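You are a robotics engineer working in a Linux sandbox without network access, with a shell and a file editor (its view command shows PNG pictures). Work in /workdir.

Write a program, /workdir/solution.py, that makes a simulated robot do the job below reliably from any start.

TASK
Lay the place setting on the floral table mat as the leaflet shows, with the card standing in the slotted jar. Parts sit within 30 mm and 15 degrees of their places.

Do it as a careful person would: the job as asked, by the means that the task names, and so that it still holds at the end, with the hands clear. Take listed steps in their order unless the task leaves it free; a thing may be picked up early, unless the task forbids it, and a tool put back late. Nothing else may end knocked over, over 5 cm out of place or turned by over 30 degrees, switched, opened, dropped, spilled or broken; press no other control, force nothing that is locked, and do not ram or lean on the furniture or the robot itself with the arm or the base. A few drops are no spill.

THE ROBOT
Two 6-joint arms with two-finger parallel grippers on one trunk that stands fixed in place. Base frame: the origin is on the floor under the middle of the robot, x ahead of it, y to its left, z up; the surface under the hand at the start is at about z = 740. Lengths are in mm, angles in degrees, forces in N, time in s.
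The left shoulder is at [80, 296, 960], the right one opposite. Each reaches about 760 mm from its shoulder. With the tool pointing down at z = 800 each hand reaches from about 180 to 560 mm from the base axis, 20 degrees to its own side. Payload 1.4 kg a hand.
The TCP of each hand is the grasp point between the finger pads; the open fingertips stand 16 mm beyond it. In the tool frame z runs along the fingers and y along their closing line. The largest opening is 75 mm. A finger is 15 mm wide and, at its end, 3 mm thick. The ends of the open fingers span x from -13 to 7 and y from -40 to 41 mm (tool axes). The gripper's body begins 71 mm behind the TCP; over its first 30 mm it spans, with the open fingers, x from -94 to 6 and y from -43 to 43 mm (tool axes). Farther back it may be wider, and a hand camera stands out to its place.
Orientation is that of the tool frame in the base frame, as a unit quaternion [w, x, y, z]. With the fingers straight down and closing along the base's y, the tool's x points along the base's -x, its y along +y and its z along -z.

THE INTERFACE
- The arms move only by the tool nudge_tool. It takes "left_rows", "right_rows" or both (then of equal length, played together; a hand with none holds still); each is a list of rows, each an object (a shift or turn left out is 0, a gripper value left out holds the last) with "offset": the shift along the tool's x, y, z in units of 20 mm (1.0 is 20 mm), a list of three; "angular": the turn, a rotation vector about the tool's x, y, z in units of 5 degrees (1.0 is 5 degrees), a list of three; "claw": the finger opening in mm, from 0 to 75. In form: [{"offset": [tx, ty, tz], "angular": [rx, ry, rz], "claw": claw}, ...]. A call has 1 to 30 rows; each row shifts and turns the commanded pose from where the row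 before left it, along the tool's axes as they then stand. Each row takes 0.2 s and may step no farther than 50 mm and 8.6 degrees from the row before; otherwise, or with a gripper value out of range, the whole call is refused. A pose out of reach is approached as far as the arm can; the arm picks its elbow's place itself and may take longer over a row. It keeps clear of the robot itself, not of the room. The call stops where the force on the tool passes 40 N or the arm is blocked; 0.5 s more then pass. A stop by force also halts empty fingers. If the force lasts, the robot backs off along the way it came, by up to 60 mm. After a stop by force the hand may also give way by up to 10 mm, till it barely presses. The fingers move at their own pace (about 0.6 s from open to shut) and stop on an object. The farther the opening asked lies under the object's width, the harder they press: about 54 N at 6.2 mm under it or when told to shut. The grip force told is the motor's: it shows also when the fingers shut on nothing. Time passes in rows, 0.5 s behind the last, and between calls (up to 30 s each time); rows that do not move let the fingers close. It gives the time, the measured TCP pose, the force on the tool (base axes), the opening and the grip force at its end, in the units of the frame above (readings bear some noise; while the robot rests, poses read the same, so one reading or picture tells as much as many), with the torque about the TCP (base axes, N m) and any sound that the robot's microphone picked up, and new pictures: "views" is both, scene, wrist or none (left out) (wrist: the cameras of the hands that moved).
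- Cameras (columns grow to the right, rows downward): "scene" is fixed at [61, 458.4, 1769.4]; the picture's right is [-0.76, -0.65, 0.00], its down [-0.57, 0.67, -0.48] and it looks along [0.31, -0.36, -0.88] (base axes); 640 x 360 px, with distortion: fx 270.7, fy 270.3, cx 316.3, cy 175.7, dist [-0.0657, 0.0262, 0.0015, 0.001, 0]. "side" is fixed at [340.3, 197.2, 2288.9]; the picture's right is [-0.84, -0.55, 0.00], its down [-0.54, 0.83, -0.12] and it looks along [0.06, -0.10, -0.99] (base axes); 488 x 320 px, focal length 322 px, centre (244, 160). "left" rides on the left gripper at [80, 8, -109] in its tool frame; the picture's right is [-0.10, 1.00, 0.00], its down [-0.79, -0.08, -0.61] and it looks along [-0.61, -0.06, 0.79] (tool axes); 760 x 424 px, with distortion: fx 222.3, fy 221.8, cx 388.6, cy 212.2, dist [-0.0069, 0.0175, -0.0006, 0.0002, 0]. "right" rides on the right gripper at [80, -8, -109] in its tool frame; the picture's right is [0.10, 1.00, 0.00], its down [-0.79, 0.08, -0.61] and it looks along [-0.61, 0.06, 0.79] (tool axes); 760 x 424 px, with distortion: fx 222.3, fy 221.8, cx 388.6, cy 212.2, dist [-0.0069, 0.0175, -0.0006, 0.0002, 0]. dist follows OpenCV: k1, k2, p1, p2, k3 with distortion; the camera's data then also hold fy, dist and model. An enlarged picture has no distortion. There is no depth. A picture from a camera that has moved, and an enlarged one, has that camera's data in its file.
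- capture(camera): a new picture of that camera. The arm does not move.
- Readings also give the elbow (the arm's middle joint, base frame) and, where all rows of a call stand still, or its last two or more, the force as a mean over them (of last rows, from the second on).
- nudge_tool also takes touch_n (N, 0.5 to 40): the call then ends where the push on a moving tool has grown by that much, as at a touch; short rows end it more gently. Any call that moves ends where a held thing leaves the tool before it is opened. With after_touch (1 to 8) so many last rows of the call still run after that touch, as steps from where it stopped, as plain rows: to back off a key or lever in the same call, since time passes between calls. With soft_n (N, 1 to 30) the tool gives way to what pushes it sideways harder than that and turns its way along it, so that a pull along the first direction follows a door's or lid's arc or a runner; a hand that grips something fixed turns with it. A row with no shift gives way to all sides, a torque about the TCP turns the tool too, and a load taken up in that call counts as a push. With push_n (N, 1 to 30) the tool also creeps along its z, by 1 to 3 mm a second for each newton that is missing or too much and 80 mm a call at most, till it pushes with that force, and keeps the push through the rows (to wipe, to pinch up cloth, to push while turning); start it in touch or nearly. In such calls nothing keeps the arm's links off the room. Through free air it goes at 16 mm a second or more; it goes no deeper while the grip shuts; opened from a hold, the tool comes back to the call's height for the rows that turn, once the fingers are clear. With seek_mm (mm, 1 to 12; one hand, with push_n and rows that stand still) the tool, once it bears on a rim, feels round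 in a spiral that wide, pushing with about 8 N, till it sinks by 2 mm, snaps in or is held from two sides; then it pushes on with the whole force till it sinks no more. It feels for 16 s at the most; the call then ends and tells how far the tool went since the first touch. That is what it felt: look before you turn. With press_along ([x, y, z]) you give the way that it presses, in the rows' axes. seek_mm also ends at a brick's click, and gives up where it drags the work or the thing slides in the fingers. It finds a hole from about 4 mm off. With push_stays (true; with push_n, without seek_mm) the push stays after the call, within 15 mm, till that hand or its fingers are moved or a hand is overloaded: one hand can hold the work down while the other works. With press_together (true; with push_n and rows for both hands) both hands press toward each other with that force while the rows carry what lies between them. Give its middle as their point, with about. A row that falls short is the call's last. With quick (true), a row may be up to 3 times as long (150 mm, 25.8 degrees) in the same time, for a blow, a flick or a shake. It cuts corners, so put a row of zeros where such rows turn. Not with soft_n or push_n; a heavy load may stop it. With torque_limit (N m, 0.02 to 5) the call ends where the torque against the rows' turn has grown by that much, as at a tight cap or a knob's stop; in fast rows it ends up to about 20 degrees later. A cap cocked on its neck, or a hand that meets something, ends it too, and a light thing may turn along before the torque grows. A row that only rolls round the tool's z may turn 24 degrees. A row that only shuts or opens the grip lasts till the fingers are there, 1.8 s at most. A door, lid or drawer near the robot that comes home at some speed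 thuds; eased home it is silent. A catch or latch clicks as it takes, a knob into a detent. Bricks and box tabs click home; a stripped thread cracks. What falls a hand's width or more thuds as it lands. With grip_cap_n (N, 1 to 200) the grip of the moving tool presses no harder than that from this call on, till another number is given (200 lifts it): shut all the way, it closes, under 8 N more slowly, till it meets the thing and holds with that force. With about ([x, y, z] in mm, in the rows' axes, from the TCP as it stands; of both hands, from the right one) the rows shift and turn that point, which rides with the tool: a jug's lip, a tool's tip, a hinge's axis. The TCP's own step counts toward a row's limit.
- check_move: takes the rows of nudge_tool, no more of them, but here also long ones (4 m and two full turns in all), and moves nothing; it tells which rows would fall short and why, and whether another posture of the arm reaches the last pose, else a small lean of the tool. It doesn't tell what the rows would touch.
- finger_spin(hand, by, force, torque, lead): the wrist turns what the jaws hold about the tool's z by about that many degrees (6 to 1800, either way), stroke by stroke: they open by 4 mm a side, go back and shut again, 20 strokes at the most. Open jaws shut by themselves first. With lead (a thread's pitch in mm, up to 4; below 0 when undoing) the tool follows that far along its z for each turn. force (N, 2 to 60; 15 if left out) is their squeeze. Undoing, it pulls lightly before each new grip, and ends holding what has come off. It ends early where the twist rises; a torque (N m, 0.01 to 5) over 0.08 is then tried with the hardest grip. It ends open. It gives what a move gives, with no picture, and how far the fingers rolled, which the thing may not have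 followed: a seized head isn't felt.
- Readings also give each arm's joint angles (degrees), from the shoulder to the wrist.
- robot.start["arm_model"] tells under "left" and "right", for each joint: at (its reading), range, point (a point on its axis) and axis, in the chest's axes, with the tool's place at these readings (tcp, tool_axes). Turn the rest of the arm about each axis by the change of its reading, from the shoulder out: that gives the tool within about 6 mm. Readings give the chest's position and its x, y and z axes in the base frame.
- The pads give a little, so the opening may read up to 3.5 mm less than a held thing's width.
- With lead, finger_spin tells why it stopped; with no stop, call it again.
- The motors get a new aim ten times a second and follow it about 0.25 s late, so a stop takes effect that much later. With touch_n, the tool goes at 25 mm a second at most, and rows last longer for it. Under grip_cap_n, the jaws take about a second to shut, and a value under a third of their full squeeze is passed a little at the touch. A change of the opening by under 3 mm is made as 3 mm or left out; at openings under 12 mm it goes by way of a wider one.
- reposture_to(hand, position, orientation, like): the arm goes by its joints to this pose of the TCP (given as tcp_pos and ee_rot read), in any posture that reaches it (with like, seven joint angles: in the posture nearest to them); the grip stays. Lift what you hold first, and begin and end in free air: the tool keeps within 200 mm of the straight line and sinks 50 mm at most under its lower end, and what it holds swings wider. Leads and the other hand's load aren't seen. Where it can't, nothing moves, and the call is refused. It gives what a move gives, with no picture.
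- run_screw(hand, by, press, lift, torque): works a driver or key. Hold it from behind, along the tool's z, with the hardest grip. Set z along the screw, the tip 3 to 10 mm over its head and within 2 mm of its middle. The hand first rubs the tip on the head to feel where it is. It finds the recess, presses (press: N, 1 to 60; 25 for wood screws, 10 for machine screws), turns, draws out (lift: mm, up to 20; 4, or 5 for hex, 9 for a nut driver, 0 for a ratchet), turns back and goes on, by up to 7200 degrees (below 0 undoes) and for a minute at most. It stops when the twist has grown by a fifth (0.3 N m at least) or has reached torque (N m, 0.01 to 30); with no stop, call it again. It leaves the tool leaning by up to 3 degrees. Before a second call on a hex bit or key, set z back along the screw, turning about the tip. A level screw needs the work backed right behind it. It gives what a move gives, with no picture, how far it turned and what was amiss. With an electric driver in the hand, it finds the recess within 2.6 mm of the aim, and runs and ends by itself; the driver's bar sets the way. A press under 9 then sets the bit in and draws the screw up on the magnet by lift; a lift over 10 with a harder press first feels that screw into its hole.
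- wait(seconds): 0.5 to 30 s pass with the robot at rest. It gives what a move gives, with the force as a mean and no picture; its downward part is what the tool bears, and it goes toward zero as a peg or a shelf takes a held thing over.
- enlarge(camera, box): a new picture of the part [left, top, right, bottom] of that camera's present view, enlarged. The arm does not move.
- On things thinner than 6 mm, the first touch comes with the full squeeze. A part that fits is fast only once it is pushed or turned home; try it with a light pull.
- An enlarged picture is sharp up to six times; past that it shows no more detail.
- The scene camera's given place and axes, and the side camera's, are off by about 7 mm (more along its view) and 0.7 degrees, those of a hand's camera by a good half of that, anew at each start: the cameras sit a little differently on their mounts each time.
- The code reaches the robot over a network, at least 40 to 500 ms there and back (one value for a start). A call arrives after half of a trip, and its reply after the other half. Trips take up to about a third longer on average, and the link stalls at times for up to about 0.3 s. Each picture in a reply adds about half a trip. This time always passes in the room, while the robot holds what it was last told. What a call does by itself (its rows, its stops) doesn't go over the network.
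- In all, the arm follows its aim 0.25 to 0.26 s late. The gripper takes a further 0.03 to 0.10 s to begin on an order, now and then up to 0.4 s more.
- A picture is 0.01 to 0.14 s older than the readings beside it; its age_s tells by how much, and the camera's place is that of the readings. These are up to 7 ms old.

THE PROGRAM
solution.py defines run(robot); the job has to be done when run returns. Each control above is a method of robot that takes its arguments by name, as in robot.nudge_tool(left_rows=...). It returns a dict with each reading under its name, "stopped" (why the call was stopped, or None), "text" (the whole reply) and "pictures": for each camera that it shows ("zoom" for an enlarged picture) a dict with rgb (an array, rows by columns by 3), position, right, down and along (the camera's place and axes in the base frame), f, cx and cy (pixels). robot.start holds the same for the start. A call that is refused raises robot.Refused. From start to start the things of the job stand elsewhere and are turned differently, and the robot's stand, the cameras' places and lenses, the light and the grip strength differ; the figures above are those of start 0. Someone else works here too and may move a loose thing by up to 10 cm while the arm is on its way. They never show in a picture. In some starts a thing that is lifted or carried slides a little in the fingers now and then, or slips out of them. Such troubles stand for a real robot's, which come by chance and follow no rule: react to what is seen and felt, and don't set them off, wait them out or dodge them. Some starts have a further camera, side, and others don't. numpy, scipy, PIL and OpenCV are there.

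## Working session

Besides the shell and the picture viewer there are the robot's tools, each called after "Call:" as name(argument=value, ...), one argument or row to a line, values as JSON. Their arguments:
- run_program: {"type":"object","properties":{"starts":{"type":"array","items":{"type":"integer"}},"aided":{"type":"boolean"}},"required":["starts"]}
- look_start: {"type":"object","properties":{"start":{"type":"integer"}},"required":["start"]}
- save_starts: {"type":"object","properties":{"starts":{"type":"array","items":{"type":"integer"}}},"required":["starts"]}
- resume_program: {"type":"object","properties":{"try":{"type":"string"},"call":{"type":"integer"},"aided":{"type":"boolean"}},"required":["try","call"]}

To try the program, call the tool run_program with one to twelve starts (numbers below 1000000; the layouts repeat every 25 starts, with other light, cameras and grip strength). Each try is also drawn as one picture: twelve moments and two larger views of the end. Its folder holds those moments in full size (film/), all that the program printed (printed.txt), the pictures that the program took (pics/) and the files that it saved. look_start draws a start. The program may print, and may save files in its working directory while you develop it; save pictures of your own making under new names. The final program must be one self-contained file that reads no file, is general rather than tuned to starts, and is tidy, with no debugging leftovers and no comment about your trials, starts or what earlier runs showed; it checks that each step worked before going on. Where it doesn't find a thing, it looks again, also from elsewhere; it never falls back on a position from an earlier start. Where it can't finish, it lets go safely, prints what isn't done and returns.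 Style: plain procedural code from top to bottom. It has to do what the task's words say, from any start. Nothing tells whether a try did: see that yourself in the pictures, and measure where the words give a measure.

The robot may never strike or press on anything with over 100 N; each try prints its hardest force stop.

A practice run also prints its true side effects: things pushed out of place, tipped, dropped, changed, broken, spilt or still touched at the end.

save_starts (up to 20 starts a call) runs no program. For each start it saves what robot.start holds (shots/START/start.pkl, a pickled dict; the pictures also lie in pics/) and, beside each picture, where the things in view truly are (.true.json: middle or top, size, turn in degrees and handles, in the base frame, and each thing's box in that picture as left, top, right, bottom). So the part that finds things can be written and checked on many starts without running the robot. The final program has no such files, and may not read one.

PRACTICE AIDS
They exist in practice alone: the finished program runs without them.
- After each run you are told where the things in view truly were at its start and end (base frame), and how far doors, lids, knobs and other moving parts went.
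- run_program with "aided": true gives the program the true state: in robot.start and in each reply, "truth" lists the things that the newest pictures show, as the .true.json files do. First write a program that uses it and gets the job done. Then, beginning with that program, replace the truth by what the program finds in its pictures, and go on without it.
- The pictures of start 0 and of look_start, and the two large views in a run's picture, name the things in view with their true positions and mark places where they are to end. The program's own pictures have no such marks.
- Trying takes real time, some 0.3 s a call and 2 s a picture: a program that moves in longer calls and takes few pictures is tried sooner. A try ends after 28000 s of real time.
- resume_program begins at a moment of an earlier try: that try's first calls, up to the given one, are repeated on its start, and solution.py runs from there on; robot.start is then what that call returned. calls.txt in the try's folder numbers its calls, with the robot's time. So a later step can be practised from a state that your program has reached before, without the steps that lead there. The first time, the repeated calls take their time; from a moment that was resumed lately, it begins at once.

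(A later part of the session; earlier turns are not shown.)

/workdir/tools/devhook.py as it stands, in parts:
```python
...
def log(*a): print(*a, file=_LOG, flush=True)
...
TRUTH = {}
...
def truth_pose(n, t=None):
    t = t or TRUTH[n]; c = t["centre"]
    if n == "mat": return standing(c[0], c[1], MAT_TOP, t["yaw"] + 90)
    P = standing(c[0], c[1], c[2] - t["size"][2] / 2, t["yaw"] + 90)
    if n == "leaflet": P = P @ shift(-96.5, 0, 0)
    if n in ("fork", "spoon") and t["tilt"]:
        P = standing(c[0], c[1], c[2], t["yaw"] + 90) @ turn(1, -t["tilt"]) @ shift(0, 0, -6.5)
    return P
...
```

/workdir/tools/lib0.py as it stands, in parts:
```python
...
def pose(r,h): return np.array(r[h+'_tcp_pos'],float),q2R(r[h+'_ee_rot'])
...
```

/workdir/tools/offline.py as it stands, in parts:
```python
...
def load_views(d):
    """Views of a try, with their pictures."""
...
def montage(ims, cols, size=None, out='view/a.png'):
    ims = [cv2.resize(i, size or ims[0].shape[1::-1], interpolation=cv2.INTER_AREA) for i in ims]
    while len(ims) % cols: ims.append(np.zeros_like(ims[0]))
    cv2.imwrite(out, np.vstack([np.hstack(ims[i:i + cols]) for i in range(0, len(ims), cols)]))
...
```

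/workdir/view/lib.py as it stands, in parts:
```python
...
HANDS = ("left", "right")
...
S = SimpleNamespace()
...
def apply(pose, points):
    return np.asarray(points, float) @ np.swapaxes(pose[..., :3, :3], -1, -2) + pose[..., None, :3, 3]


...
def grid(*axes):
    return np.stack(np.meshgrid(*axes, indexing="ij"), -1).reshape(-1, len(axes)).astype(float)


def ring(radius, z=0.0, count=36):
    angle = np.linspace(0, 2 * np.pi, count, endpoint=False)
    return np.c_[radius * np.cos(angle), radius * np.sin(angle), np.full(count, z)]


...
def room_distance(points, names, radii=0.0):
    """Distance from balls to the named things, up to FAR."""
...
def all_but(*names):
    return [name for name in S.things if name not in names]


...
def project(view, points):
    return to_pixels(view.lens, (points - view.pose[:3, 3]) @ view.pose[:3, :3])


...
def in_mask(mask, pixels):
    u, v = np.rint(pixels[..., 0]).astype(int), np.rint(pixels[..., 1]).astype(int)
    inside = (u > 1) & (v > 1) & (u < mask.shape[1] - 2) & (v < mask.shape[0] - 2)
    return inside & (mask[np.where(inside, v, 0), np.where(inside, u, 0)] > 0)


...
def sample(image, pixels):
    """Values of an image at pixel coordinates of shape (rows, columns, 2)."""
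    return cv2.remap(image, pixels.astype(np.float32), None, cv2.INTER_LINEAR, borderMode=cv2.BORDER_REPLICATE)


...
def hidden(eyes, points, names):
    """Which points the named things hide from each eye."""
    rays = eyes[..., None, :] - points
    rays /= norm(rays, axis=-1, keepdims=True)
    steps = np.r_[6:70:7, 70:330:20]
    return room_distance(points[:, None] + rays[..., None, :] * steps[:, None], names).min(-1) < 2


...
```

View /workdir/view/a.png

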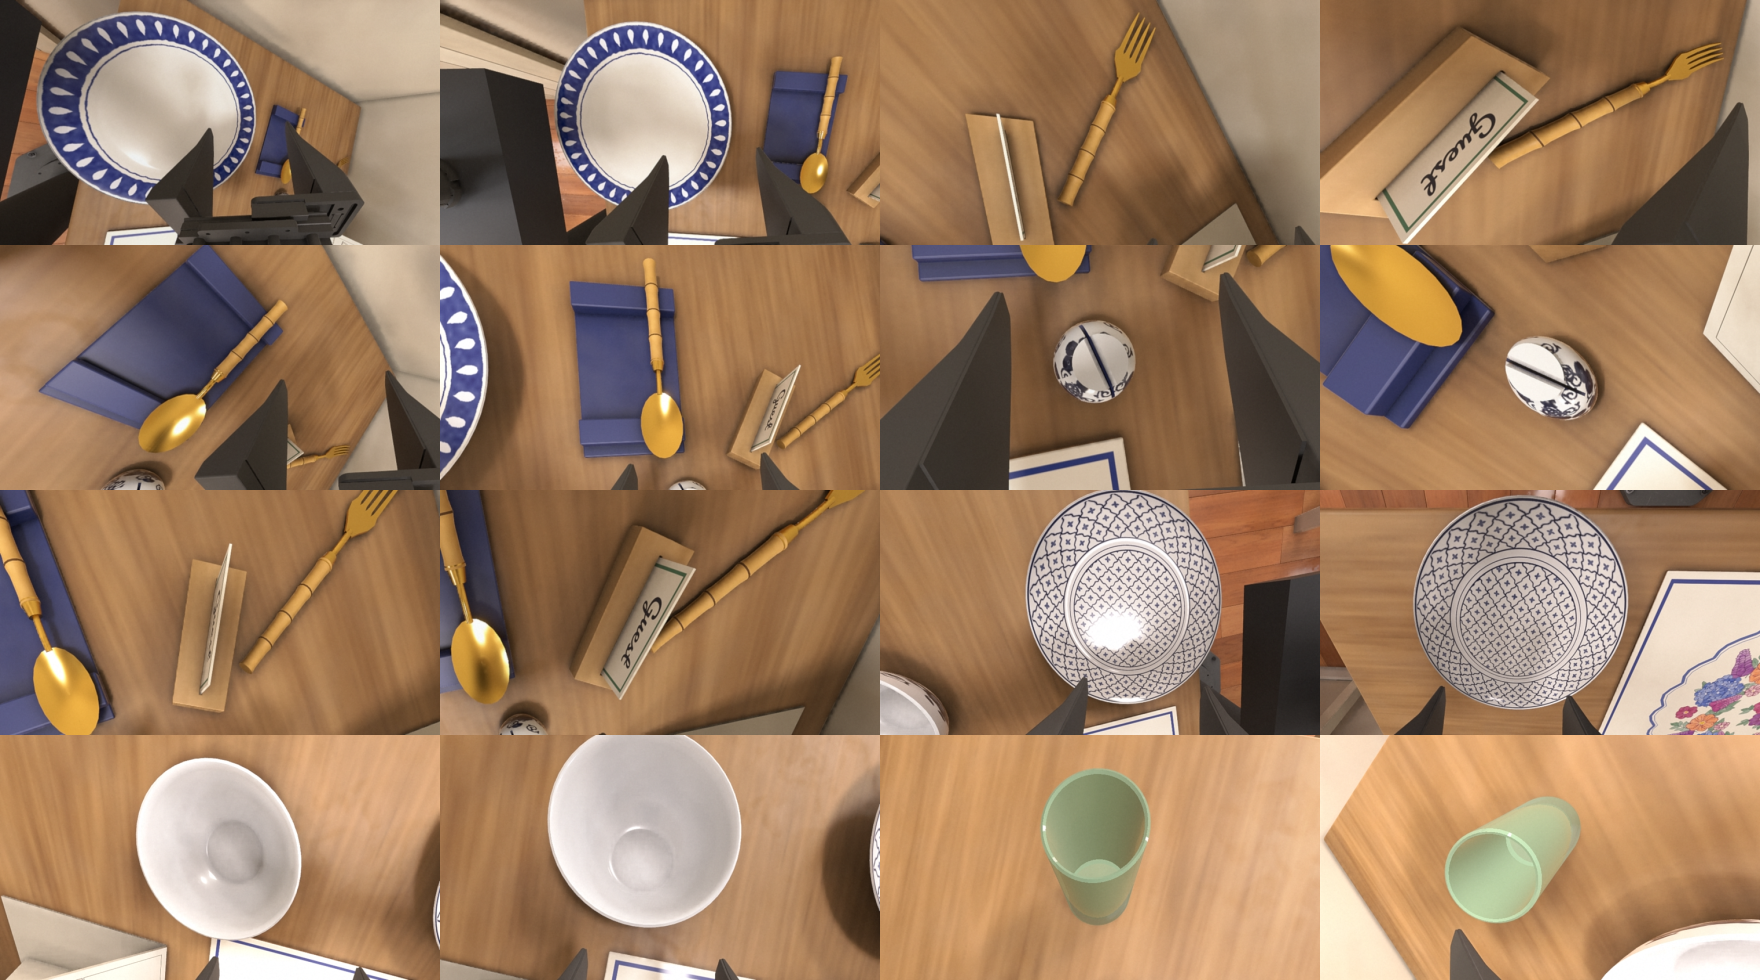

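Call:
run_program(
  starts=[0,2,3,4,6,7,8,9,10,11,12,13],
  aided=true,
)

```text
start 0: the program ran to its end; ended at 249 s after 98 calls; force stops 0; side effects: none; picture: runs/017_start0/film.png
truly, at the start (base frame, mm): blue-rimmed plate middle [298.0, 396.0, 780.0], turned -97.0 degrees; small lattice plate middle [328.0, -393.0, 780.0], turned -119.0 degrees; blue floral bowl middle [601.0, -420.0, 774.0], turned -172.0 degrees; bamboo fork middle [506.0, 416.0, 764.0], turned -172.0 degrees; bamboo spoon middle [702.0, 287.0, 746.0], turned -30.0 degrees; green glass middle [587.0, -566.0, 790.0], turned 111.0 degrees; slotted jar middle [513.0, 240.0, 761.0], turned -85.0 degrees; green-edged card middle [580.0, 249.0, 774.0], turned -88.0 degrees; plate riser middle [328.0, -393.0, 755.0], turned -119.0 degrees; plate riser middle [298.0, 396.0, 755.0], turned -97.0 degrees; floral table mat middle [366.0, -50.0, 742.0], turned -90.0 degrees; card block middle [580.0, 249.0, 750.0], turned -88.0 degrees; cutlery rest middle [533.0, 417.0, 749.0], turned -82.0 degrees
truly, at the end (base frame, mm): blue-rimmed plate middle [298.0, 396.0, 780.0], turned -97.0 degrees; small lattice plate middle [328.0, -393.0, 780.0], turned -119.0 degrees; blue floral bowl middle [601.0, -420.0, 774.0], turned -172.0 degrees; bamboo fork middle [506.0, 416.0, 764.0], turned -172.0 degrees; bamboo spoon middle [702.0, 287.0, 746.0], turned -30.0 degrees; green glass middle [587.0, -566.0, 790.0], turned 111.0 degrees; slotted jar middle [513.0, 240.0, 761.0], turned -85.0 degrees; green-edged card middle [580.0, 249.0, 774.0], turned -88.0 degrees; cutlery rest middle [533.0, 417.0, 749.0], turned -82.0 degrees; card block middle [580.0, 249.0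, 750.0], turned -88.0 degrees; floral table mat middle [366.0, -50.0, 742.0], turned -90.0 degrees

start 2: the program ran to its end; ended at 258 s after 97 calls; force stops 0; side effects: none; picture: runs/017_start2/film.png
truly, at the start (base frame, mm): blue-rimmed plate middle [266.0, 363.0, 780.0], turned -87.0 degrees; small lattice plate middle [310.0, -322.0, 780.0], turned -72.0 degrees; blue floral bowl middle [588.0, -337.0, 774.0], turned -107.0 degrees; bamboo fork middle [522.0, 501.0, 764.0], turned 180.0 degrees; bamboo spoon middle [642.0, 466.0, 746.0], turned -175.0 degrees; green glass middle [498.0, -540.0, 790.0], turned -154.0 degrees; slotted jar middle [485.0, 354.0, 761.0], turned -58.0 degrees; green-edged card middle [571.0, 299.0, 774.0], turned -97.0 degrees; plate riser middle [310.0, -322.0, 755.0], turned -72.0 degrees; card block middle [571.0, 299.0, 750.0], turned -97.0 degrees; cutlery rest middle [549.0, 498.0, 749.0], turned -90.0 degrees; floral table mat middle [366.0, 0.0, 742.0], turned -90.0 degrees; place setting leaflet middle [698.0, 16.0, 873.0], turned -87.0 degrees
truly, at the end (base frame, mm): blue-rimmed plate middle [266.0, 363.0, 780.0], turned -87.0 degrees; small lattice plate middle [310.0, -322.0, 780.0], turned -72.0 degrees; blue floral bowl middle [588.0, -337.0, 774.0], turned -107.0 degrees; bamboo fork middle [522.0, 501.0, 764.0], turned 180.0 degrees; bamboo spoon middle [642.0, 466.0, 746.0], turned -175.0 degrees; green glass middle [498.0, -540.0, 790.0], turned -154.0 degrees; slotted jar middle [485.0, 354.0, 761.0], turned -58.0 degrees; green-edged card middle [571.0, 299.0, 774.0], turned -97.0 degrees; cutlery rest middle [549.0, 498.0, 749.0], turned -90.0 degrees; card block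 middle [571.0, 299.0, 750.0], turned -97.0 degrees

start 3: the program ran to its end; ended at 261 s after 95 calls; force stops 0; side effects: none; picture: runs/017_start3/film.png
truly, at the start (base frame, mm): blue-rimmed plate middle [305.0, 315.0, 780.0], turned -84.0 degrees; small lattice plate middle [278.0, -356.0, 780.0], turned -87.0 degrees; blue floral bowl middle [653.0, -407.0, 774.0], turned -132.0 degrees; bamboo fork middle [504.0, 448.0, 764.0], turned 175.0 degrees; bamboo spoon middle [637.0, 475.0, 746.0], turned 147.0 degrees; green glass middle [411.0, -550.0, 790.0], turned -90.0 degrees; slotted jar middle [538.0, 280.0, 761.0], turned -103.0 degrees; green-edged card middle [645.0, 265.0, 774.0], turned -55.0 degrees; floral table mat middle [416.0, -50.0, 742.0], turned -90.0 degrees; plate riser middle [278.0, -356.0, 755.0], turned -87.0 degrees; cutlery rest middle [530.0, 443.0, 749.0], turned -95.0 degrees
truly, at the end (base frame, mm): blue-rimmed plate middle [305.0, 315.0, 780.0], turned -84.0 degrees; small lattice plate middle [278.0, -356.0, 780.0], turned -87.0 degrees; blue floral bowl middle [653.0, -407.0, 774.0], turned -132.0 degrees; bamboo fork middle [504.0, 448.0, 764.0], turned 175.0 degrees; bamboo spoon middle [637.0, 475.0, 746.0], turned 147.0 degrees; green glass middle [411.0, -550.0, 790.0], turned -90.0 degrees; slotted jar middle [538.0, 280.0, 761.0], turned -103.0 degrees; green-edged card middle [645.0, 265.0, 774.0], turned -55.0 degrees; plate riser middle [278.0, -356.0, 755.0], turned -87.0 degrees; cutlery rest middle [530.0, 443.0, 749.0], turned -95.0 degrees

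start 4: the program ran to its end; ended at 255 s after 101 calls; force stops 0; side effects: none; picture: runs/017_start4/film.png
truly, at the start (base frame, mm): blue-rimmed plate middle [283.0, 332.0, 780.0], turned -118.0 degrees; small lattice plate middle [258.0, -454.0, 780.0], turned -101.0 degrees; blue floral bowl middle [493.0, -456.0, 774.0], turned 166.0 degrees; bamboo fork middle [543.0, 390.0, 764.0], turned 180.0 degrees; bamboo spoon middle [691.0, 404.0, 749.0], turned -70.0 degrees; green glass middle [366.0, -649.0, 790.0], turned 102.0 degrees; slotted jar middle [675.0, 191.0, 761.0], turned 176.0 degrees; green-edged card middle [539.0, 226.0, 774.0], turned -96.0 degrees; card block middle [539.0, 226.0, 750.0], turned -96.0 degrees; floral table mat middle [366.0, -100.0, 742.0], turned -90.0 degrees; cutlery rest middle [570.0, 388.0, 749.0], turned -90.0 degrees; place setting leaflet middle [726.0, -93.0, 873.0], turned -88.0 degrees
truly, at the end (base frame, mm): blue-rimmed plate middle [283.0, 332.0, 780.0], turned -118.0 degrees; small lattice plate middle [258.0, -454.0, 780.0], turned -101.0 degrees; blue floral bowl middle [493.0, -456.0, 774.0], turned 166.0 degrees; bamboo fork middle [543.0, 390.0, 764.0], turned 180.0 degrees; bamboo spoon middle [691.0, 404.0, 749.0], turned -70.0 degrees; green glass middle [366.0, -649.0, 790.0], turned 102.0 degrees; slotted jar middle [675.0, 191.0, 761.0], turned 176.0 degrees; green-edged card middle [539.0, 226.0, 774.0], turned -96.0 degrees; cutlery rest middle [570.0, 388.0, 749.0], turned -90.0 degrees; floral table mat middle [366.0, -100.0, 742.0], turned -90.0 degrees; card block middle [539.0, 226.0, 750.0], turned -96.0 degrees

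start 6: the program ran to its end; ended at 260 s after 94 calls; force stops 0; side effects: none; picture: runs/017_start6/film.png
truly, at the start (base frame, mm): blue-rimmed plate middle [298.0, 384.0, 780.0], turned -118.0 degrees; small lattice plate middle [298.0, -300.0, 780.0], turned -85.0 degrees; blue floral bowl middle [497.0, -302.0, 774.0], turned 177.0 degrees; bamboo fork middle [589.0, 510.0, 764.0], turned -164.0 degrees; bamboo spoon middle [660.0, 565.0, 754.0], turned -173.0 degrees; green glass middle [349.0, -480.0, 790.0], turned 44.0 degrees; slotted jar middle [535.0, 337.0, 761.0], turned -109.0 degrees; green-edged card middle [658.0, 340.0, 774.0], turned -85.0 degrees; plate riser middle [298.0, -300.0, 755.0], turned -85.0 degrees; floral table mat middle [366.0, 50.0, 742.0], turned -90.0 degrees; card block middle [658.0, 340.0, 750.0], turned -85.0 degrees; cutlery rest middle [616.0, 515.0, 749.0], turned -74.0 degrees
truly, at the end (base frame, mm): blue-rimmed plate middle [298.0, 384.0, 780.0], turned -118.0 degrees; small lattice plate middle [298.0, -300.0, 780.0], turned -85.0 degrees; blue floral bowl middle [497.0, -302.0, 774.0], turned 177.0 degrees; bamboo fork middle [589.0, 510.0, 764.0], turned -164.0 degrees; bamboo spoon middle [660.0, 565.0, 754.0], turned -173.0 degrees; green glass middle [349.0, -480.0, 790.0], turned 44.0 degrees; slotted jar middle [535.0, 337.0, 761.0], turned -109.0 degrees; green-edged card middle [658.0, 340.0, 774.0], turned -85.0 degrees; plate riser middle [298.0, -300.0, 755.0], turned -85.0 degrees

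start 7: the program ran to its end; ended at 239 s after 96 calls; force stops 0; side effects: none; picture: runs/017_start7/film.png
truly, at the start (base frame, mm): blue-rimmed plate middle [292.0, 428.0, 780.0], turned -88.0 degrees; small lattice plate middle [241.0, -366.0, 780.0], turned -68.0 degrees; blue floral bowl middle [512.0, -352.0, 774.0], turned -98.0 degrees; bamboo fork middle [570.0, 475.0, 764.0], turned -176.0 degrees; bamboo spoon middle [687.0, 341.0, 746.0], turned -6.0 degrees; green glass middle [640.0, -409.0, 790.0], turned 176.0 degrees; slotted jar middle [481.0, 295.0, 761.0], turned 115.0 degrees; green-edged card middle [604.0, 254.0, 774.0], turned -110.0 degrees; plate riser middle [241.0, -366.0, 755.0], turned -68.0 degrees; plate riser middle [292.0, 428.0, 755.0], turned -88.0 degrees; floral table mat middle [366.0, 0.0, 742.0], turned -90.0 degrees; card block middle [604.0, 254.0, 750.0], turned -110.0 degrees; cutlery rest middle [549.0, 456.0, 749.0], turned -104.0 degrees
truly, at the end (base frame, mm): blue-rimmed plate middle [292.0, 428.0, 780.0], turned -88.0 degrees; small lattice plate middle [241.0, -366.0, 780.0], turned -68.0 degrees; blue floral bowl middle [512.0, -352.0, 774.0], turned -98.0 degrees; bamboo fork middle [570.0, 475.0, 764.0], turned -176.0 degrees; bamboo spoon middle [687.0, 341.0, 746.0], turned -6.0 degrees; green glass middle [640.0, -409.0, 790.0], turned 176.0 degrees; slotted jar middle [481.0, 295.0, 761.0], turned 115.0 degrees; green-edged card middle [604.0, 254.0, 774.0], turned -110.0 degrees; cutlery rest middle [549.0, 456.0, 749.0], turned -104.0 degrees

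start 8: the program ran to its end; ended at 246 s after 97 calls; force stops 0; side effects: none; picture: runs/017_start8/film.png
truly, at the start (base frame, mm): blue-rimmed plate middle [273.0, 429.0, 780.0], turned -62.0 degrees; small lattice plate middle [297.0, -358.0, 780.0], turned -83.0 degrees; blue floral bowl middle [586.0, -365.0, 774.0], turned -151.0 degrees; bamboo fork middle [530.0, 515.0, 764.0], turned 167.0 degrees; bamboo spoon middle [640.0, 504.0, 746.0], turned -26.0 degrees; green glass middle [601.0, -563.0, 790.0], turned -73.0 degrees; slotted jar middle [527.0, 277.0, 761.0], turned -86.0 degrees; green-edged card middle [638.0, 271.0, 774.0], turned -116.0 degrees; plate riser middle [297.0, -358.0, 755.0], turned -83.0 degrees; floral table mat middle [366.0, 0.0, 742.0], turned -90.0 degrees; place setting leaflet middle [684.0, -19.0, 873.0], turned -85.0 degrees; cutlery rest middle [556.0, 506.0, 749.0], turned -103.0 degrees; card block middle [638.0, 271.0, 750.0], turned -116.0 degrees
truly, at the end (base frame, mm): blue-rimmed plate middle [273.0, 429.0, 780.0], turned -62.0 degrees; small lattice plate middle [297.0, -358.0, 780.0], turned -83.0 degrees; blue floral bowl middle [586.0, -365.0, 774.0], turned -151.0 degrees; bamboo fork middle [530.0, 515.0, 764.0], turned 167.0 degrees; bamboo spoon middle [640.0, 504.0, 746.0], turned -26.0 degrees; green glass middle [601.0, -563.0, 790.0], turned -73.0 degrees; slotted jar middle [527.0, 277.0, 761.0], turned -86.0 degrees; green-edged card middle [638.0, 271.0, 774.0], turned -116.0 degrees; plate riser middle [297.0, -358.0, 755.0], turned -83.0 degrees; cutlery rest middle [556.0, 506.0, 749.0], turned -103.0 degrees

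start 9: the program ran to its end; ended at 254 s after 97 calls; force stops 0; side effects: none; picture: runs/017_start9/film.png
truly, at the start (base frame, mm): blue-rimmed plate middle [307.0, 369.0, 780.0], turned -77.0 degrees; small lattice plate middle [247.0, -366.0, 780.0], turned -87.0 degrees; blue floral bowl middle [520.0, -401.0, 774.0], turned 39.0 degrees; bamboo fork middle [648.0, 393.0, 746.0], turned 177.0 degrees; bamboo spoon middle [559.0, 434.0, 764.0], turned -179.0 degrees; green glass middle [418.0, -568.0, 790.0], turned -62.0 degrees; slotted jar middle [525.0, 226.0, 761.0], turned -104.0 degrees; green-edged card middle [600.0, 261.0, 774.0], turned -86.0 degrees; plate riser middle [247.0, -366.0, 755.0], turned -87.0 degrees; plate riser middle [307.0, 369.0, 755.0], turned -77.0 degrees; floral table mat middle [366.0, -50.0, 742.0], turned -90.0 degrees; cutlery rest middle [532.0, 430.0, 749.0], turned -89.0 degrees
truly, at the end (base frame, mm): blue-rimmed plate middle [307.0, 369.0, 780.0], turned -77.0 degrees; small lattice plate middle [247.0, -366.0, 780.0], turned -87.0 degrees; blue floral bowl middle [520.0, -401.0, 774.0], turned 39.0 degrees; bamboo fork middle [648.0, 393.0, 746.0], turned 177.0 degrees; bamboo spoon middle [559.0, 434.0, 764.0], turned -179.0 degrees; green glass middle [418.0, -568.0, 790.0], turned -62.0 degrees; slotted jar middle [525.0, 226.0, 761.0], turned -104.0 degrees; green-edged card middle [600.0, 261.0, 774.0], turned -86.0 degrees; cutlery rest middle [532.0, 430.0, 749.0], turned -89.0 degrees; card block middle [600.0, 261.0, 750.0], turned -86.0 degrees

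start 10: the program ran to its end; ended at 241 s after 94 calls; force stops 0; side effects: none; picture: runs/017_start10/film.png
truly, at the start (base frame, mm): blue-rimmed plate middle [298.0, 426.0, 780.0], turned -103.0 degrees; small lattice plate middle [302.0, -419.0, 780.0], turned -114.0 degrees; blue floral bowl middle [537.0, -352.0, 774.0], turned -95.0 degrees; bamboo fork middle [456.0, 215.0, 751.0], turned -100.0 degrees; bamboo spoon middle [601.0, 576.0, 760.0], turned -57.0 degrees; green glass middle [552.0, -497.0, 790.0], turned 9.0 degrees; slotted jar middle [682.0, 323.0, 761.0], turned -124.0 degrees; green-edged card middle [554.0, 316.0, 774.0], turned -123.0 degrees; plate riser middle [302.0, -419.0, 755.0], turned -114.0 degrees; plate riser middle [298.0, 426.0, 755.0], turned -103.0 degrees; card block middle [554.0, 316.0, 750.0], turned -123.0 degrees; floral table mat middle [366.0, 0.0, 742.0], turned -90.0 degrees
truly, at the end (base frame, mm): blue-rimmed plate middle [298.0, 426.0, 780.0], turned -103.0 degrees; small lattice plate middle [302.0, -419.0, 780.0], turned -114.0 degrees; blue floral bowl middle [537.0, -352.0, 774.0], turned -95.0 degrees; bamboo fork middle [456.0, 215.0, 751.0], turned -100.0 degrees; bamboo spoon middle [601.0, 576.0, 760.0], turned -57.0 degrees; green glass middle [552.0, -497.0, 790.0], turned 9.0 degrees; slotted jar middle [682.0, 323.0, 761.0], turned -124.0 degrees; green-edged card middle [554.0, 316.0, 774.0], turned -123.0 degrees; card block middle [554.0, 316.0, 750.0], turned -123.0 degrees; cutlery rest middle [578.0, 477.0, 749.0], turned -101.0 degrees

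start 11: the program ran to its end; ended at 246 s after 97 calls; force stops 0; side effects: none; picture: runs/017_start11/film.png
truly, at the start (base frame, mm): blue-rimmed plate middle [260.0, 349.0, 780.0], turned -93.0 degrees; small lattice plate middle [317.0, -333.0, 780.0], turned -77.0 degrees; blue floral bowl middle [587.0, -384.0, 774.0], turned -172.0 degrees; bamboo fork middle [467.0, 517.0, 764.0], turned 167.0 degrees; bamboo spoon middle [557.0, 512.0, 757.0], turned 3.0 degrees; green glass middle [538.0, -524.0, 790.0], turned 68.0 degrees; slotted jar middle [441.0, 301.0, 761.0], turned -100.0 degrees; green-edged card middle [611.0, 290.0, 774.0], turned -115.0 degrees; plate riser middle [317.0, -333.0, 755.0], turned -77.0 degrees; plate riser middle [260.0, 349.0, 755.0], turned -93.0 degrees; floral table mat middle [366.0, 0.0, 742.0], turned -90.0 degrees; cutlery rest middle [493.0, 509.0, 749.0], turned -103.0 degrees; card block middle [611.0, 290.0, 750.0], turned -115.0 degrees
truly, at the end (base frame, mm): blue-rimmed plate middle [260.0, 349.0, 780.0], turned -93.0 degrees; small lattice plate middle [317.0, -333.0, 780.0], turned -77.0 degrees; blue floral bowl middle [587.0, -384.0, 774.0], turned -172.0 degrees; bamboo fork middle [467.0, 517.0, 764.0], turned 167.0 degrees; bamboo spoon middle [557.0, 512.0, 757.0], turned 3.0 degrees; green glass middle [538.0, -524.0, 790.0], turned 68.0 degrees; slotted jar middle [441.0, 301.0, 761.0], turned -100.0 degrees; green-edged card middle [611.0, 290.0, 774.0], turned -115.0 degrees; cutlery rest middle [493.0, 509.0, 749.0], turned -103.0 degrees; card block middle [611.0, 290.0, 750.0], turned -115.0 degrees

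start 12: the program ran to its end; ended at 256 s after 97 calls; force stops 0; side effects: none; picture: runs/017_start12/film.png
truly, at the start (base frame, mm): blue-rimmed plate middle [252.0, 439.0, 780.0], turned -98.0 degrees; small lattice plate middle [249.0, -335.0, 780.0], turned -83.0 degrees; blue floral bowl middle [537.0, -330.0, 774.0], turned -115.0 degrees; bamboo fork middle [509.0, 216.0, 751.0], turned -89.0 degrees; bamboo spoon middle [589.0, 505.0, 749.0], turned -34.0 degrees; green glass middle [610.0, -539.0, 790.0], turned -33.0 degrees; slotted jar middle [474.0, 306.0, 761.0], turned -62.0 degrees; green-edged card middle [605.0, 303.0, 774.0], turned -112.0 degrees; plate riser middle [249.0, -335.0, 755.0], turned -83.0 degrees; plate riser middle [252.0, 439.0, 755.0], turned -98.0 degrees; floral table mat middle [366.0, 0.0, 742.0], turned -90.0 degrees; cutlery rest middle [504.0, 482.0, 749.0], turned -103.0 degrees; card block middle [605.0, 303.0, 750.0], turned -112.0 degrees
truly, at the end (base frame, mm): blue-rimmed plate middle [252.0, 439.0, 780.0], turned -98.0 degrees; small lattice plate middle [249.0, -335.0, 780.0], turned -83.0 degrees; blue floral bowl middle [537.0, -330.0, 774.0], turned -115.0 degrees; bamboo fork middle [509.0, 216.0, 751.0], turned -89.0 degrees; bamboo spoon middle [589.0, 505.0, 749.0], turned -34.0 degrees; green glass middle [610.0, -539.0, 790.0], turned -33.0 degrees; slotted jar middle [474.0, 306.0, 761.0], turned -62.0 degrees; green-edged card middle [605.0, 303.0, 774.0], turned -112.0 degrees; cutlery rest middle [504.0, 482.0, 749.0], turned -103.0 degrees; card block middle [605.0, 303.0, 750.0], turned -112.0 degrees

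start 13: the program ran to its end; ended at 243 s after 93 calls; force stops 0; side effects: none; picture: runs/017_start13/film.png
truly, at the start (base frame, mm): blue-rimmed plate middle [275.0, 314.0, 780.0], turned -59.0 degrees; small lattice plate middle [239.0, -468.0, 780.0], turned -102.0 degrees; blue floral bowl middle [529.0, -383.0, 774.0], turned 69.0 degrees; bamboo fork middle [660.0, 316.0, 746.0], turned 1.0 degrees; bamboo spoon middle [524.0, 337.0, 764.0], turned -17.0 degrees; green glass middle [601.0, -571.0, 790.0], turned 128.0 degrees; slotted jar middle [538.0, 187.0, 761.0], turned -64.0 degrees; green-edged card middle [606.0, 200.0, 774.0], turned -90.0 degrees; floral table mat middle [366.0, -100.0, 742.0], turned -90.0 degrees; card block middle [606.0, 200.0, 750.0], turned -90.0 degrees; cutlery rest middle [551.0, 345.0, 749.0], turned -90.0 degrees; place setting leaflet middle [725.0, -100.0, 873.0], turned -90.0 degrees
truly, at the end (base frame, mm): blue-rimmed plate middle [275.0, 314.0, 780.0], turned -59.0 degrees; small lattice plate middle [239.0, -468.0, 780.0], turned -102.0 degrees; blue floral bowl middle [529.0, -383.0, 774.0], turned 69.0 degrees; bamboo fork middle [660.0, 316.0, 746.0], turned 1.0 degrees; bamboo spoon middle [524.0, 337.0, 764.0], turned -17.0 degrees; green glass middle [601.0, -571.0, 790.0], turned 128.0 degrees; slotted jar middle [538.0, 187.0, 761.0], turned -64.0 degrees; green-edged card middle [606.0, 200.0, 774.0], turned -90.0 degrees; cutlery rest middle [551.0, 345.0, 749.0], turned -90.0 degrees; floral table mat middle [366.0, -100.0, 742.0], turned -90.0 degrees
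```

```bash
cd /workdir && cat > tools/data.py <<'E'
exec(open('/workdir/tools/offline.py').read())
def survey_runs():
    return sorted(glob.glob('runs/01[67]_start*'), key=lambda d: int(d.split('start')[1]))
def open_run(d):
    V, D = load_views(d)
    TRUTH.clear(); TRUTH.update(D['truth'])
    S.gauge = D['things']['mat'] @ inv(truth_pose('mat'))
    return V, D
E
cat > /tmp/c1.py <<'E'
exec(open('/workdir/tools/data.py').read())
np.set_printoptions(precision=2)
def feat(rgb):
    l=np.log(rgb+8); return np.stack([l[...,0]-l[...,1], l[...,1]-l[...,2], l[...,1]],-1)
for d in survey_runs():
    V,D=open_run(d); T=S.things
    classes={'wood':('table',grid(np.arange(-190,450,20),np.arange(-600,600,20),[0])),
      'mat':('mat',grid([-140,-120,120,140],[-200,-180,180,200],[0])),
      'handle':('fork',grid(np.arange(-90,20,5),[-2,0,2],[12])),
      'fhead':('fork',grid(np.arange(52,62,2),[-4,0,4],[5])),
      'shead':('spoon',grid(np.arange(55,85,4),[-6,0,6],[4])),
      'block':('block',grid([-14,-10,10,14],np.arange(-40,41,10),[20])),
      'rest':('rest',grid([-20,0,20],[-40,0,40],[8])),
      'glass':('glass',ring(15,100,12)),'bowl':('bowl',ring(30,67,12))}
    out=[]
    for hand in HANDS:
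      ref=None
      for c,(n,p) in classes.items():
        vals=[]
        for v in V:
            if v.hand!=hand or v.tag!='sweep': continue
            P=apply(T[n],p)
            if c=='wood': P=P[room_distance(P+[0,0,1],all_but('table','walls'))>15]
            px=project(v,P); ok=in_mask(v.free,px)&~hidden(v.pose[:3,3],P,all_but(n,'table','mat','rest','card' if n=='block' else ''))
            if ok.any(): vals.append(feat(sample(v.rgb,px[ok][None])[0]))
        if not vals: continue
        vals=np.vstack(vals); m=np.median(vals,0)
        if c=='wood': ref=m; out.append(f"\n  {hand[0]} wood{m} iqr{np.subtract(*np.percentile(vals,[75,25],axis=0))[:2]}")
        elif (hand=='left')==(c not in('glass','bowl')): out.append(f"{c}{(m-ref)[:2]}")
    print(d[-7:],' '.join(out).replace('[ ','[').replace('  ',' '))
E
python3 /tmp/c1.py | head -24
```

```text
_start0 
 l wood[0.41 0.43 4.63] iqr[0.03 0.07] mat[-0.29 -0.28] handle[-0.01 0.16] fhead[0.01 0.34] shead[0.03 0.52] block[-0.06 -0.03] rest[-0.3 -0.7] 
 r wood[0.25 0.33 4.93] iqr[0.05 0.07] glass[-0.39 -0.09] bowl[-0.24 -0.32]
_start1 
 l wood[0.3 0.39 4.77] iqr[0.02 0.04] mat[-0.3 -0.35] handle[-0.03 0.14] fhead[0.04 0.44] shead[0.02 0.49] block[-0.07 -0.03] rest[-0.3 -0.74] 
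 r wood[0.29 0.35 4.8 ] iqr[0.04 0.07] glass[-0.4 -0.11] bowl[-0.25 -0.34]
_start2 
 l wood[0.35 0.47 4.55] iqr[0.02 0.05] mat[-0.23 -0.3 ] handle[-0.02 0.13] fhead[0.01 0.44] shead[0.02 0.53] block[-0.05 -0.05] rest[-0.32 -0.77] 
 r wood[0.3 0.42 4.77] iqr[0.05 0.08] glass[-0.4 -0.08] bowl[-0.25 -0.33]
_start3 
 l wood[0.28 0.41 4.64] iqr[0.02 0.05] mat[-0.24 -0.31] handle[-0.02 0.18] fhead[-0.  0.36] shead[0.02 0.51] block[-0.06 -0.01] rest[-0.31 -0.72] 
 r wood[0.28 0.43 4.82] iqr[0.04 0.06] glass[-0.36 -0.07] bowl[-0.25 -0.35]
_start4 
 l wood[0.29 0.35 4.49] iqr[0.03 0.07] mat[-0.22 -0.27] handle[-0.01 0.17] fhead[0.01 0.42] shead[0.03 0.54] block[-0.05 -0.03] rest[-0.29 -0.67] 
 r wood[0.35 0.38 4.83] iqr[0.03 0.05] glass[-0.38 -0.09] bowl[-0.26 -0.35]
_start6 
 l wood[0.18 0.29 4.44] iqr[0.02 0.05] mat[-0.21 -0.27] handle[0.01 0.15] fhead[0.02 0.39] shead[0.03 0.51] block[-0.04 -0.02] rest[-0.28 -0.67] 
 r wood[0.3 0.37 4.69] iqr[0.03 0.07] glass[-0.33 -0.04] bowl[-0.26 -0.35]
_start7 
 l wood[0.26 0.36 4.53] iqr[0.03 0.06] mat[-0.23 -0.28] handle[-0.01 0.14] fhead[0.02 0.47] shead[0.03 0.5 ] block[-0.05 -0.04] rest[-0.32 -0.71] 
 r wood[0.29 0.35 4.66] iqr[0.05 0.09] glass[-0.4 -0.09] bowl[-0.25 -0.33]
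_start8 
 l wood[0.12 0.26 4.49] iqr[0.03 0.06] mat[-0.23 -0.28] handle[-0.01 0.19] fhead[0.01 0.44] shead[0.03 0.51] block[-0.05 -0.02] rest[-0.35 -0.78] 
 r wood[0.28 0.36 4.76] iqr[0.04 0.07] glass[-0.4 -0.11] bowl[-0.25 -0.34]
```

```bash
cd /workdir && cat > /tmp/c2.py <<'E'
exec(open('/workdir/tools/data.py').read())
ims=[]
for d in ('runs/017_start6','runs/017_start8','runs/017_start10'):
    V,D=open_run(d)
    for v in [v for v in V if v.hand=='left' and v.tag=='sweep'][:1]:
        l=np.log(cv2.GaussianBlur(v.rgb,(0,0),0.8)+8); a=l[...,0]-l[...,1]; b=l[...,1]-l[...,2]
        P=apply(S.things['table'],grid(np.arange(-190,450,20),np.arange(-600,600,20),[0])); P=P[room_distance(P+[0,0,1],all_but('table','walls'))>15]
        px=project(v,P); px=px[in_mask(v.free,px)][None]
        a-=np.median(sample(a,px)); b-=np.median(sample(b,px))
        y=np.minimum(b-1.3*a,1.5*b)
        ims+=[bgr(v),cv2.applyColorMap(np.clip(y*500+60,0,255).astype(np.uint8),cv2.COLORMAP_INFERNO)]
montage(ims,2)
E
python3 /tmp/c2.py
```

```text
(no output)
```

View /workdir/view/a.png

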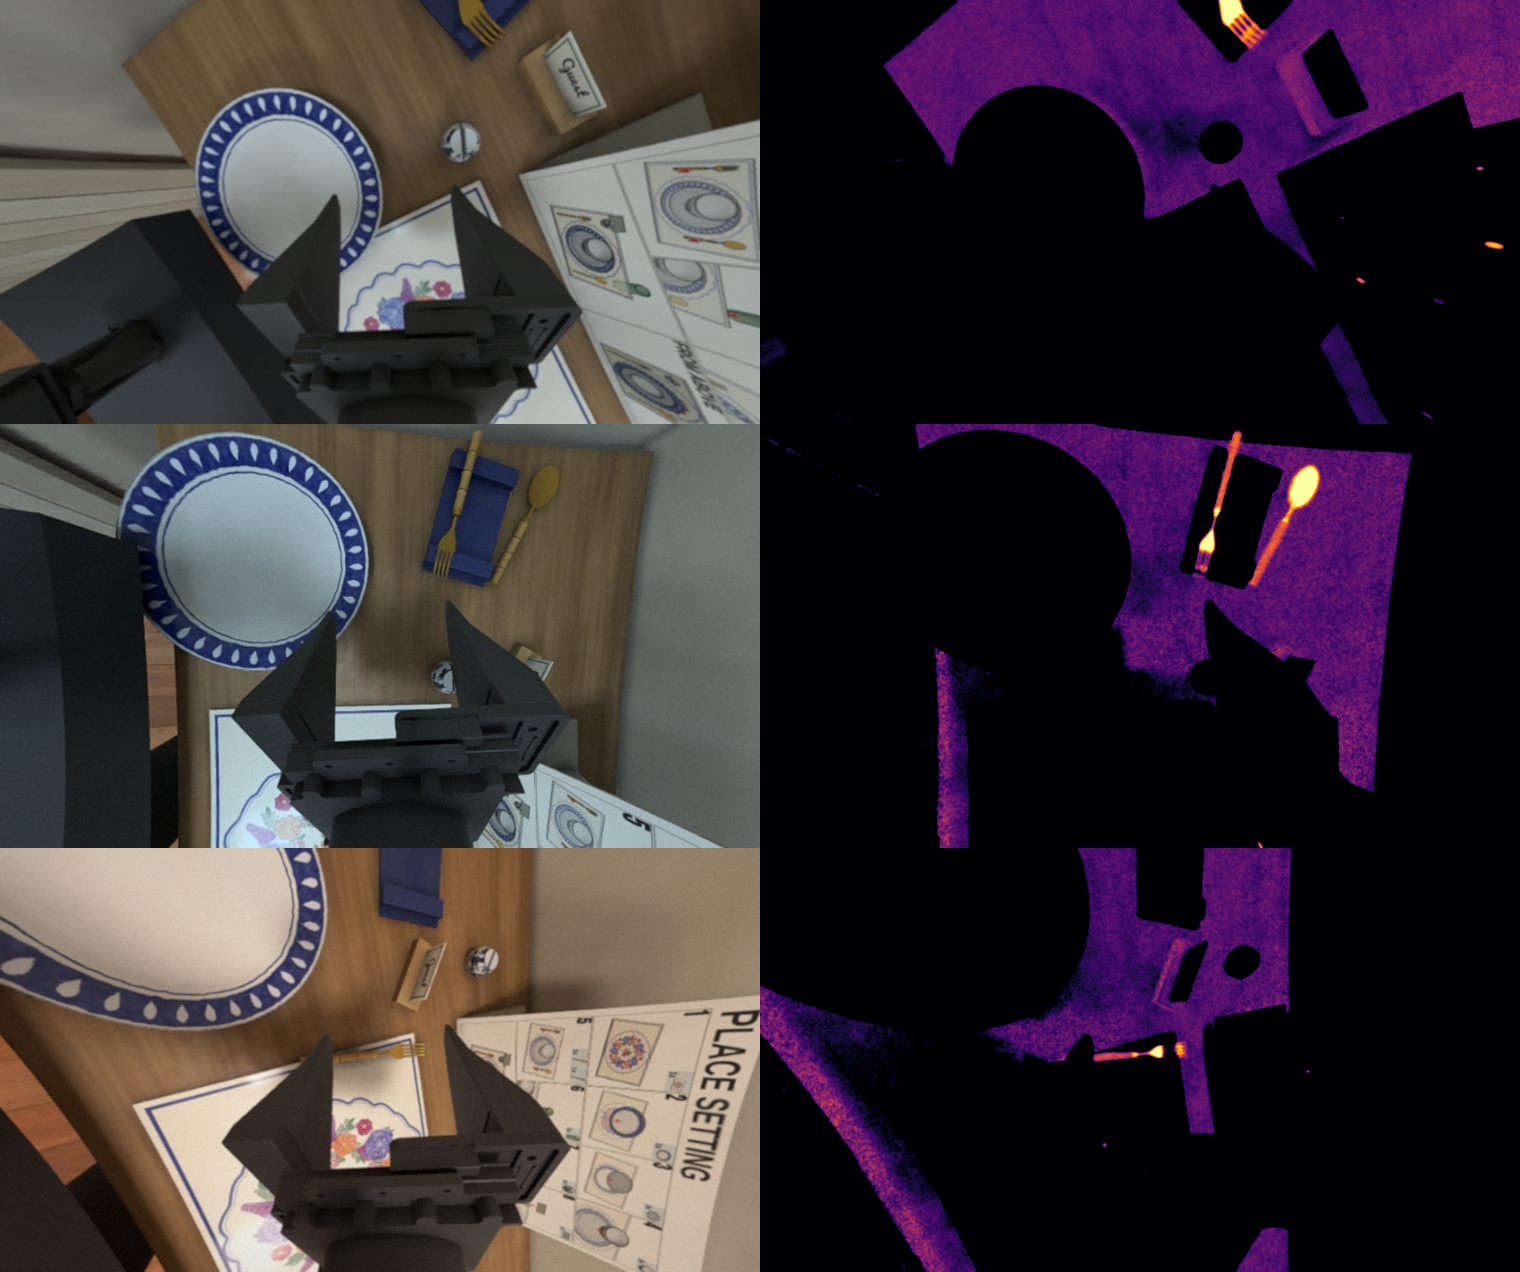

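```bash
cd /workdir && cat > /tmp/r1.py <<'E'
exec(open('/workdir/tools/data.py').read())
def rect(v,P,u,w,z,k,plane='xy'):
    us=np.arange(-u,u,1/k); ws=np.arange(w[1],w[0],-1/k)
    A,B=np.meshgrid(us,ws); 
    pts=np.stack([A,B,np.full_like(A,z)],-1) if plane=='xy' else np.stack([np.full_like(A,z),-A,B],-1)
    px=project(v,apply(P,pts)); im=sample(bgr(v),px)
    for t in np.arange(-(u//10)*10,u,10): im[:(12 if t%50==0 else 5),int((t+u)*k)]=(0,255,0)
    for t in np.arange(np.ceil(w[0]/10+.01)*10,w[1],10): im[int((w[1]-t)*k),:(12 if t==0 else 5)]=(0,255,0)
    return im
rows=[]; r2=[]; r3=[]
for s in (0,9):
    V,D=open_run(f'runs/017_start{s}'); T=S.things
    best=lambda tag:max([v for v in V if v.tag==tag],key=lambda v:(v.pose[2,3]-750)/norm(v.pose[:3,3]-T[tag][:3,3]))
    rows.append(np.hstack([rect(best(n),T[n],110,(-28,28),6.5,4) for n in('fork','spoon')]))
    cv=max([v for v in V if v.tag=='card'],key=lambda v:abs(apply(inv(T['card']),v.pose[None,:3,3])[0,0]))
    r2+=[rect(best('jar'),T['jar'],30,(-30,30),43,6),rect(cv,T['card'],65,(-20,70),0,4,'yz')]
    r3+=[rect(best('fork' if s==0 else 'spoon'),T['rest'],110,(-100,100),18,1.8), rect(best('bowl'),T['bowl'],80,(-80,80),67,2.25)]
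def pad(im,w=1760): return np.pad(im,((0,0),(0,w-im.shape[1]),(0,0)))
cv2.imwrite('view/a.png',np.vstack(rows+[pad(np.hstack(r2)),pad(np.hstack(r3))]))
print({n:(t['size'],t['foot_top_z']) for n,t in TRUTH.items()})
E
python3 /tmp/r1.py
```

```text
{'big plate': ([270.0, 263.0, 20.0], [770.0, 790.0]), 'small plate': ([210.0, 205.0, 20.0], [770.0, 790.0]), 'bowl': ([132.0, 132.0, 67.0], [740.0, 807.0]), 'fork': ([26.0, 195.0, 13.0], [740.0, 753.0]), 'spoon': ([40.0, 193.0, 13.0], [758.0, 771.0]), 'glass': ([62.0, 62.0, 100.0], [740.0, 840.0]), 'jar': ([47.0, 46.0, 43.0], [740.0, 783.0]), 'card': ([80.0, 1.0, 55.0], [747.0, 802.0]), 'small riser': ([110.0, 110.0, 30.0], [740.0, 770.0]), 'big riser': ([130.0, 130.0, 30.0], [740.0, 770.0]), 'mat': ([460.0, 350.0, 5.0], [740.0, 745.0]), 'rest': ([170.0, 100.0, 18.0], [740.0, 758.0]), 'block': ([100.0, 40.0, 20.0], [740.0, 760.0]), 'leaflet': ([420.0, 193.0, 265.0], [740.0, 1005.0])}
```

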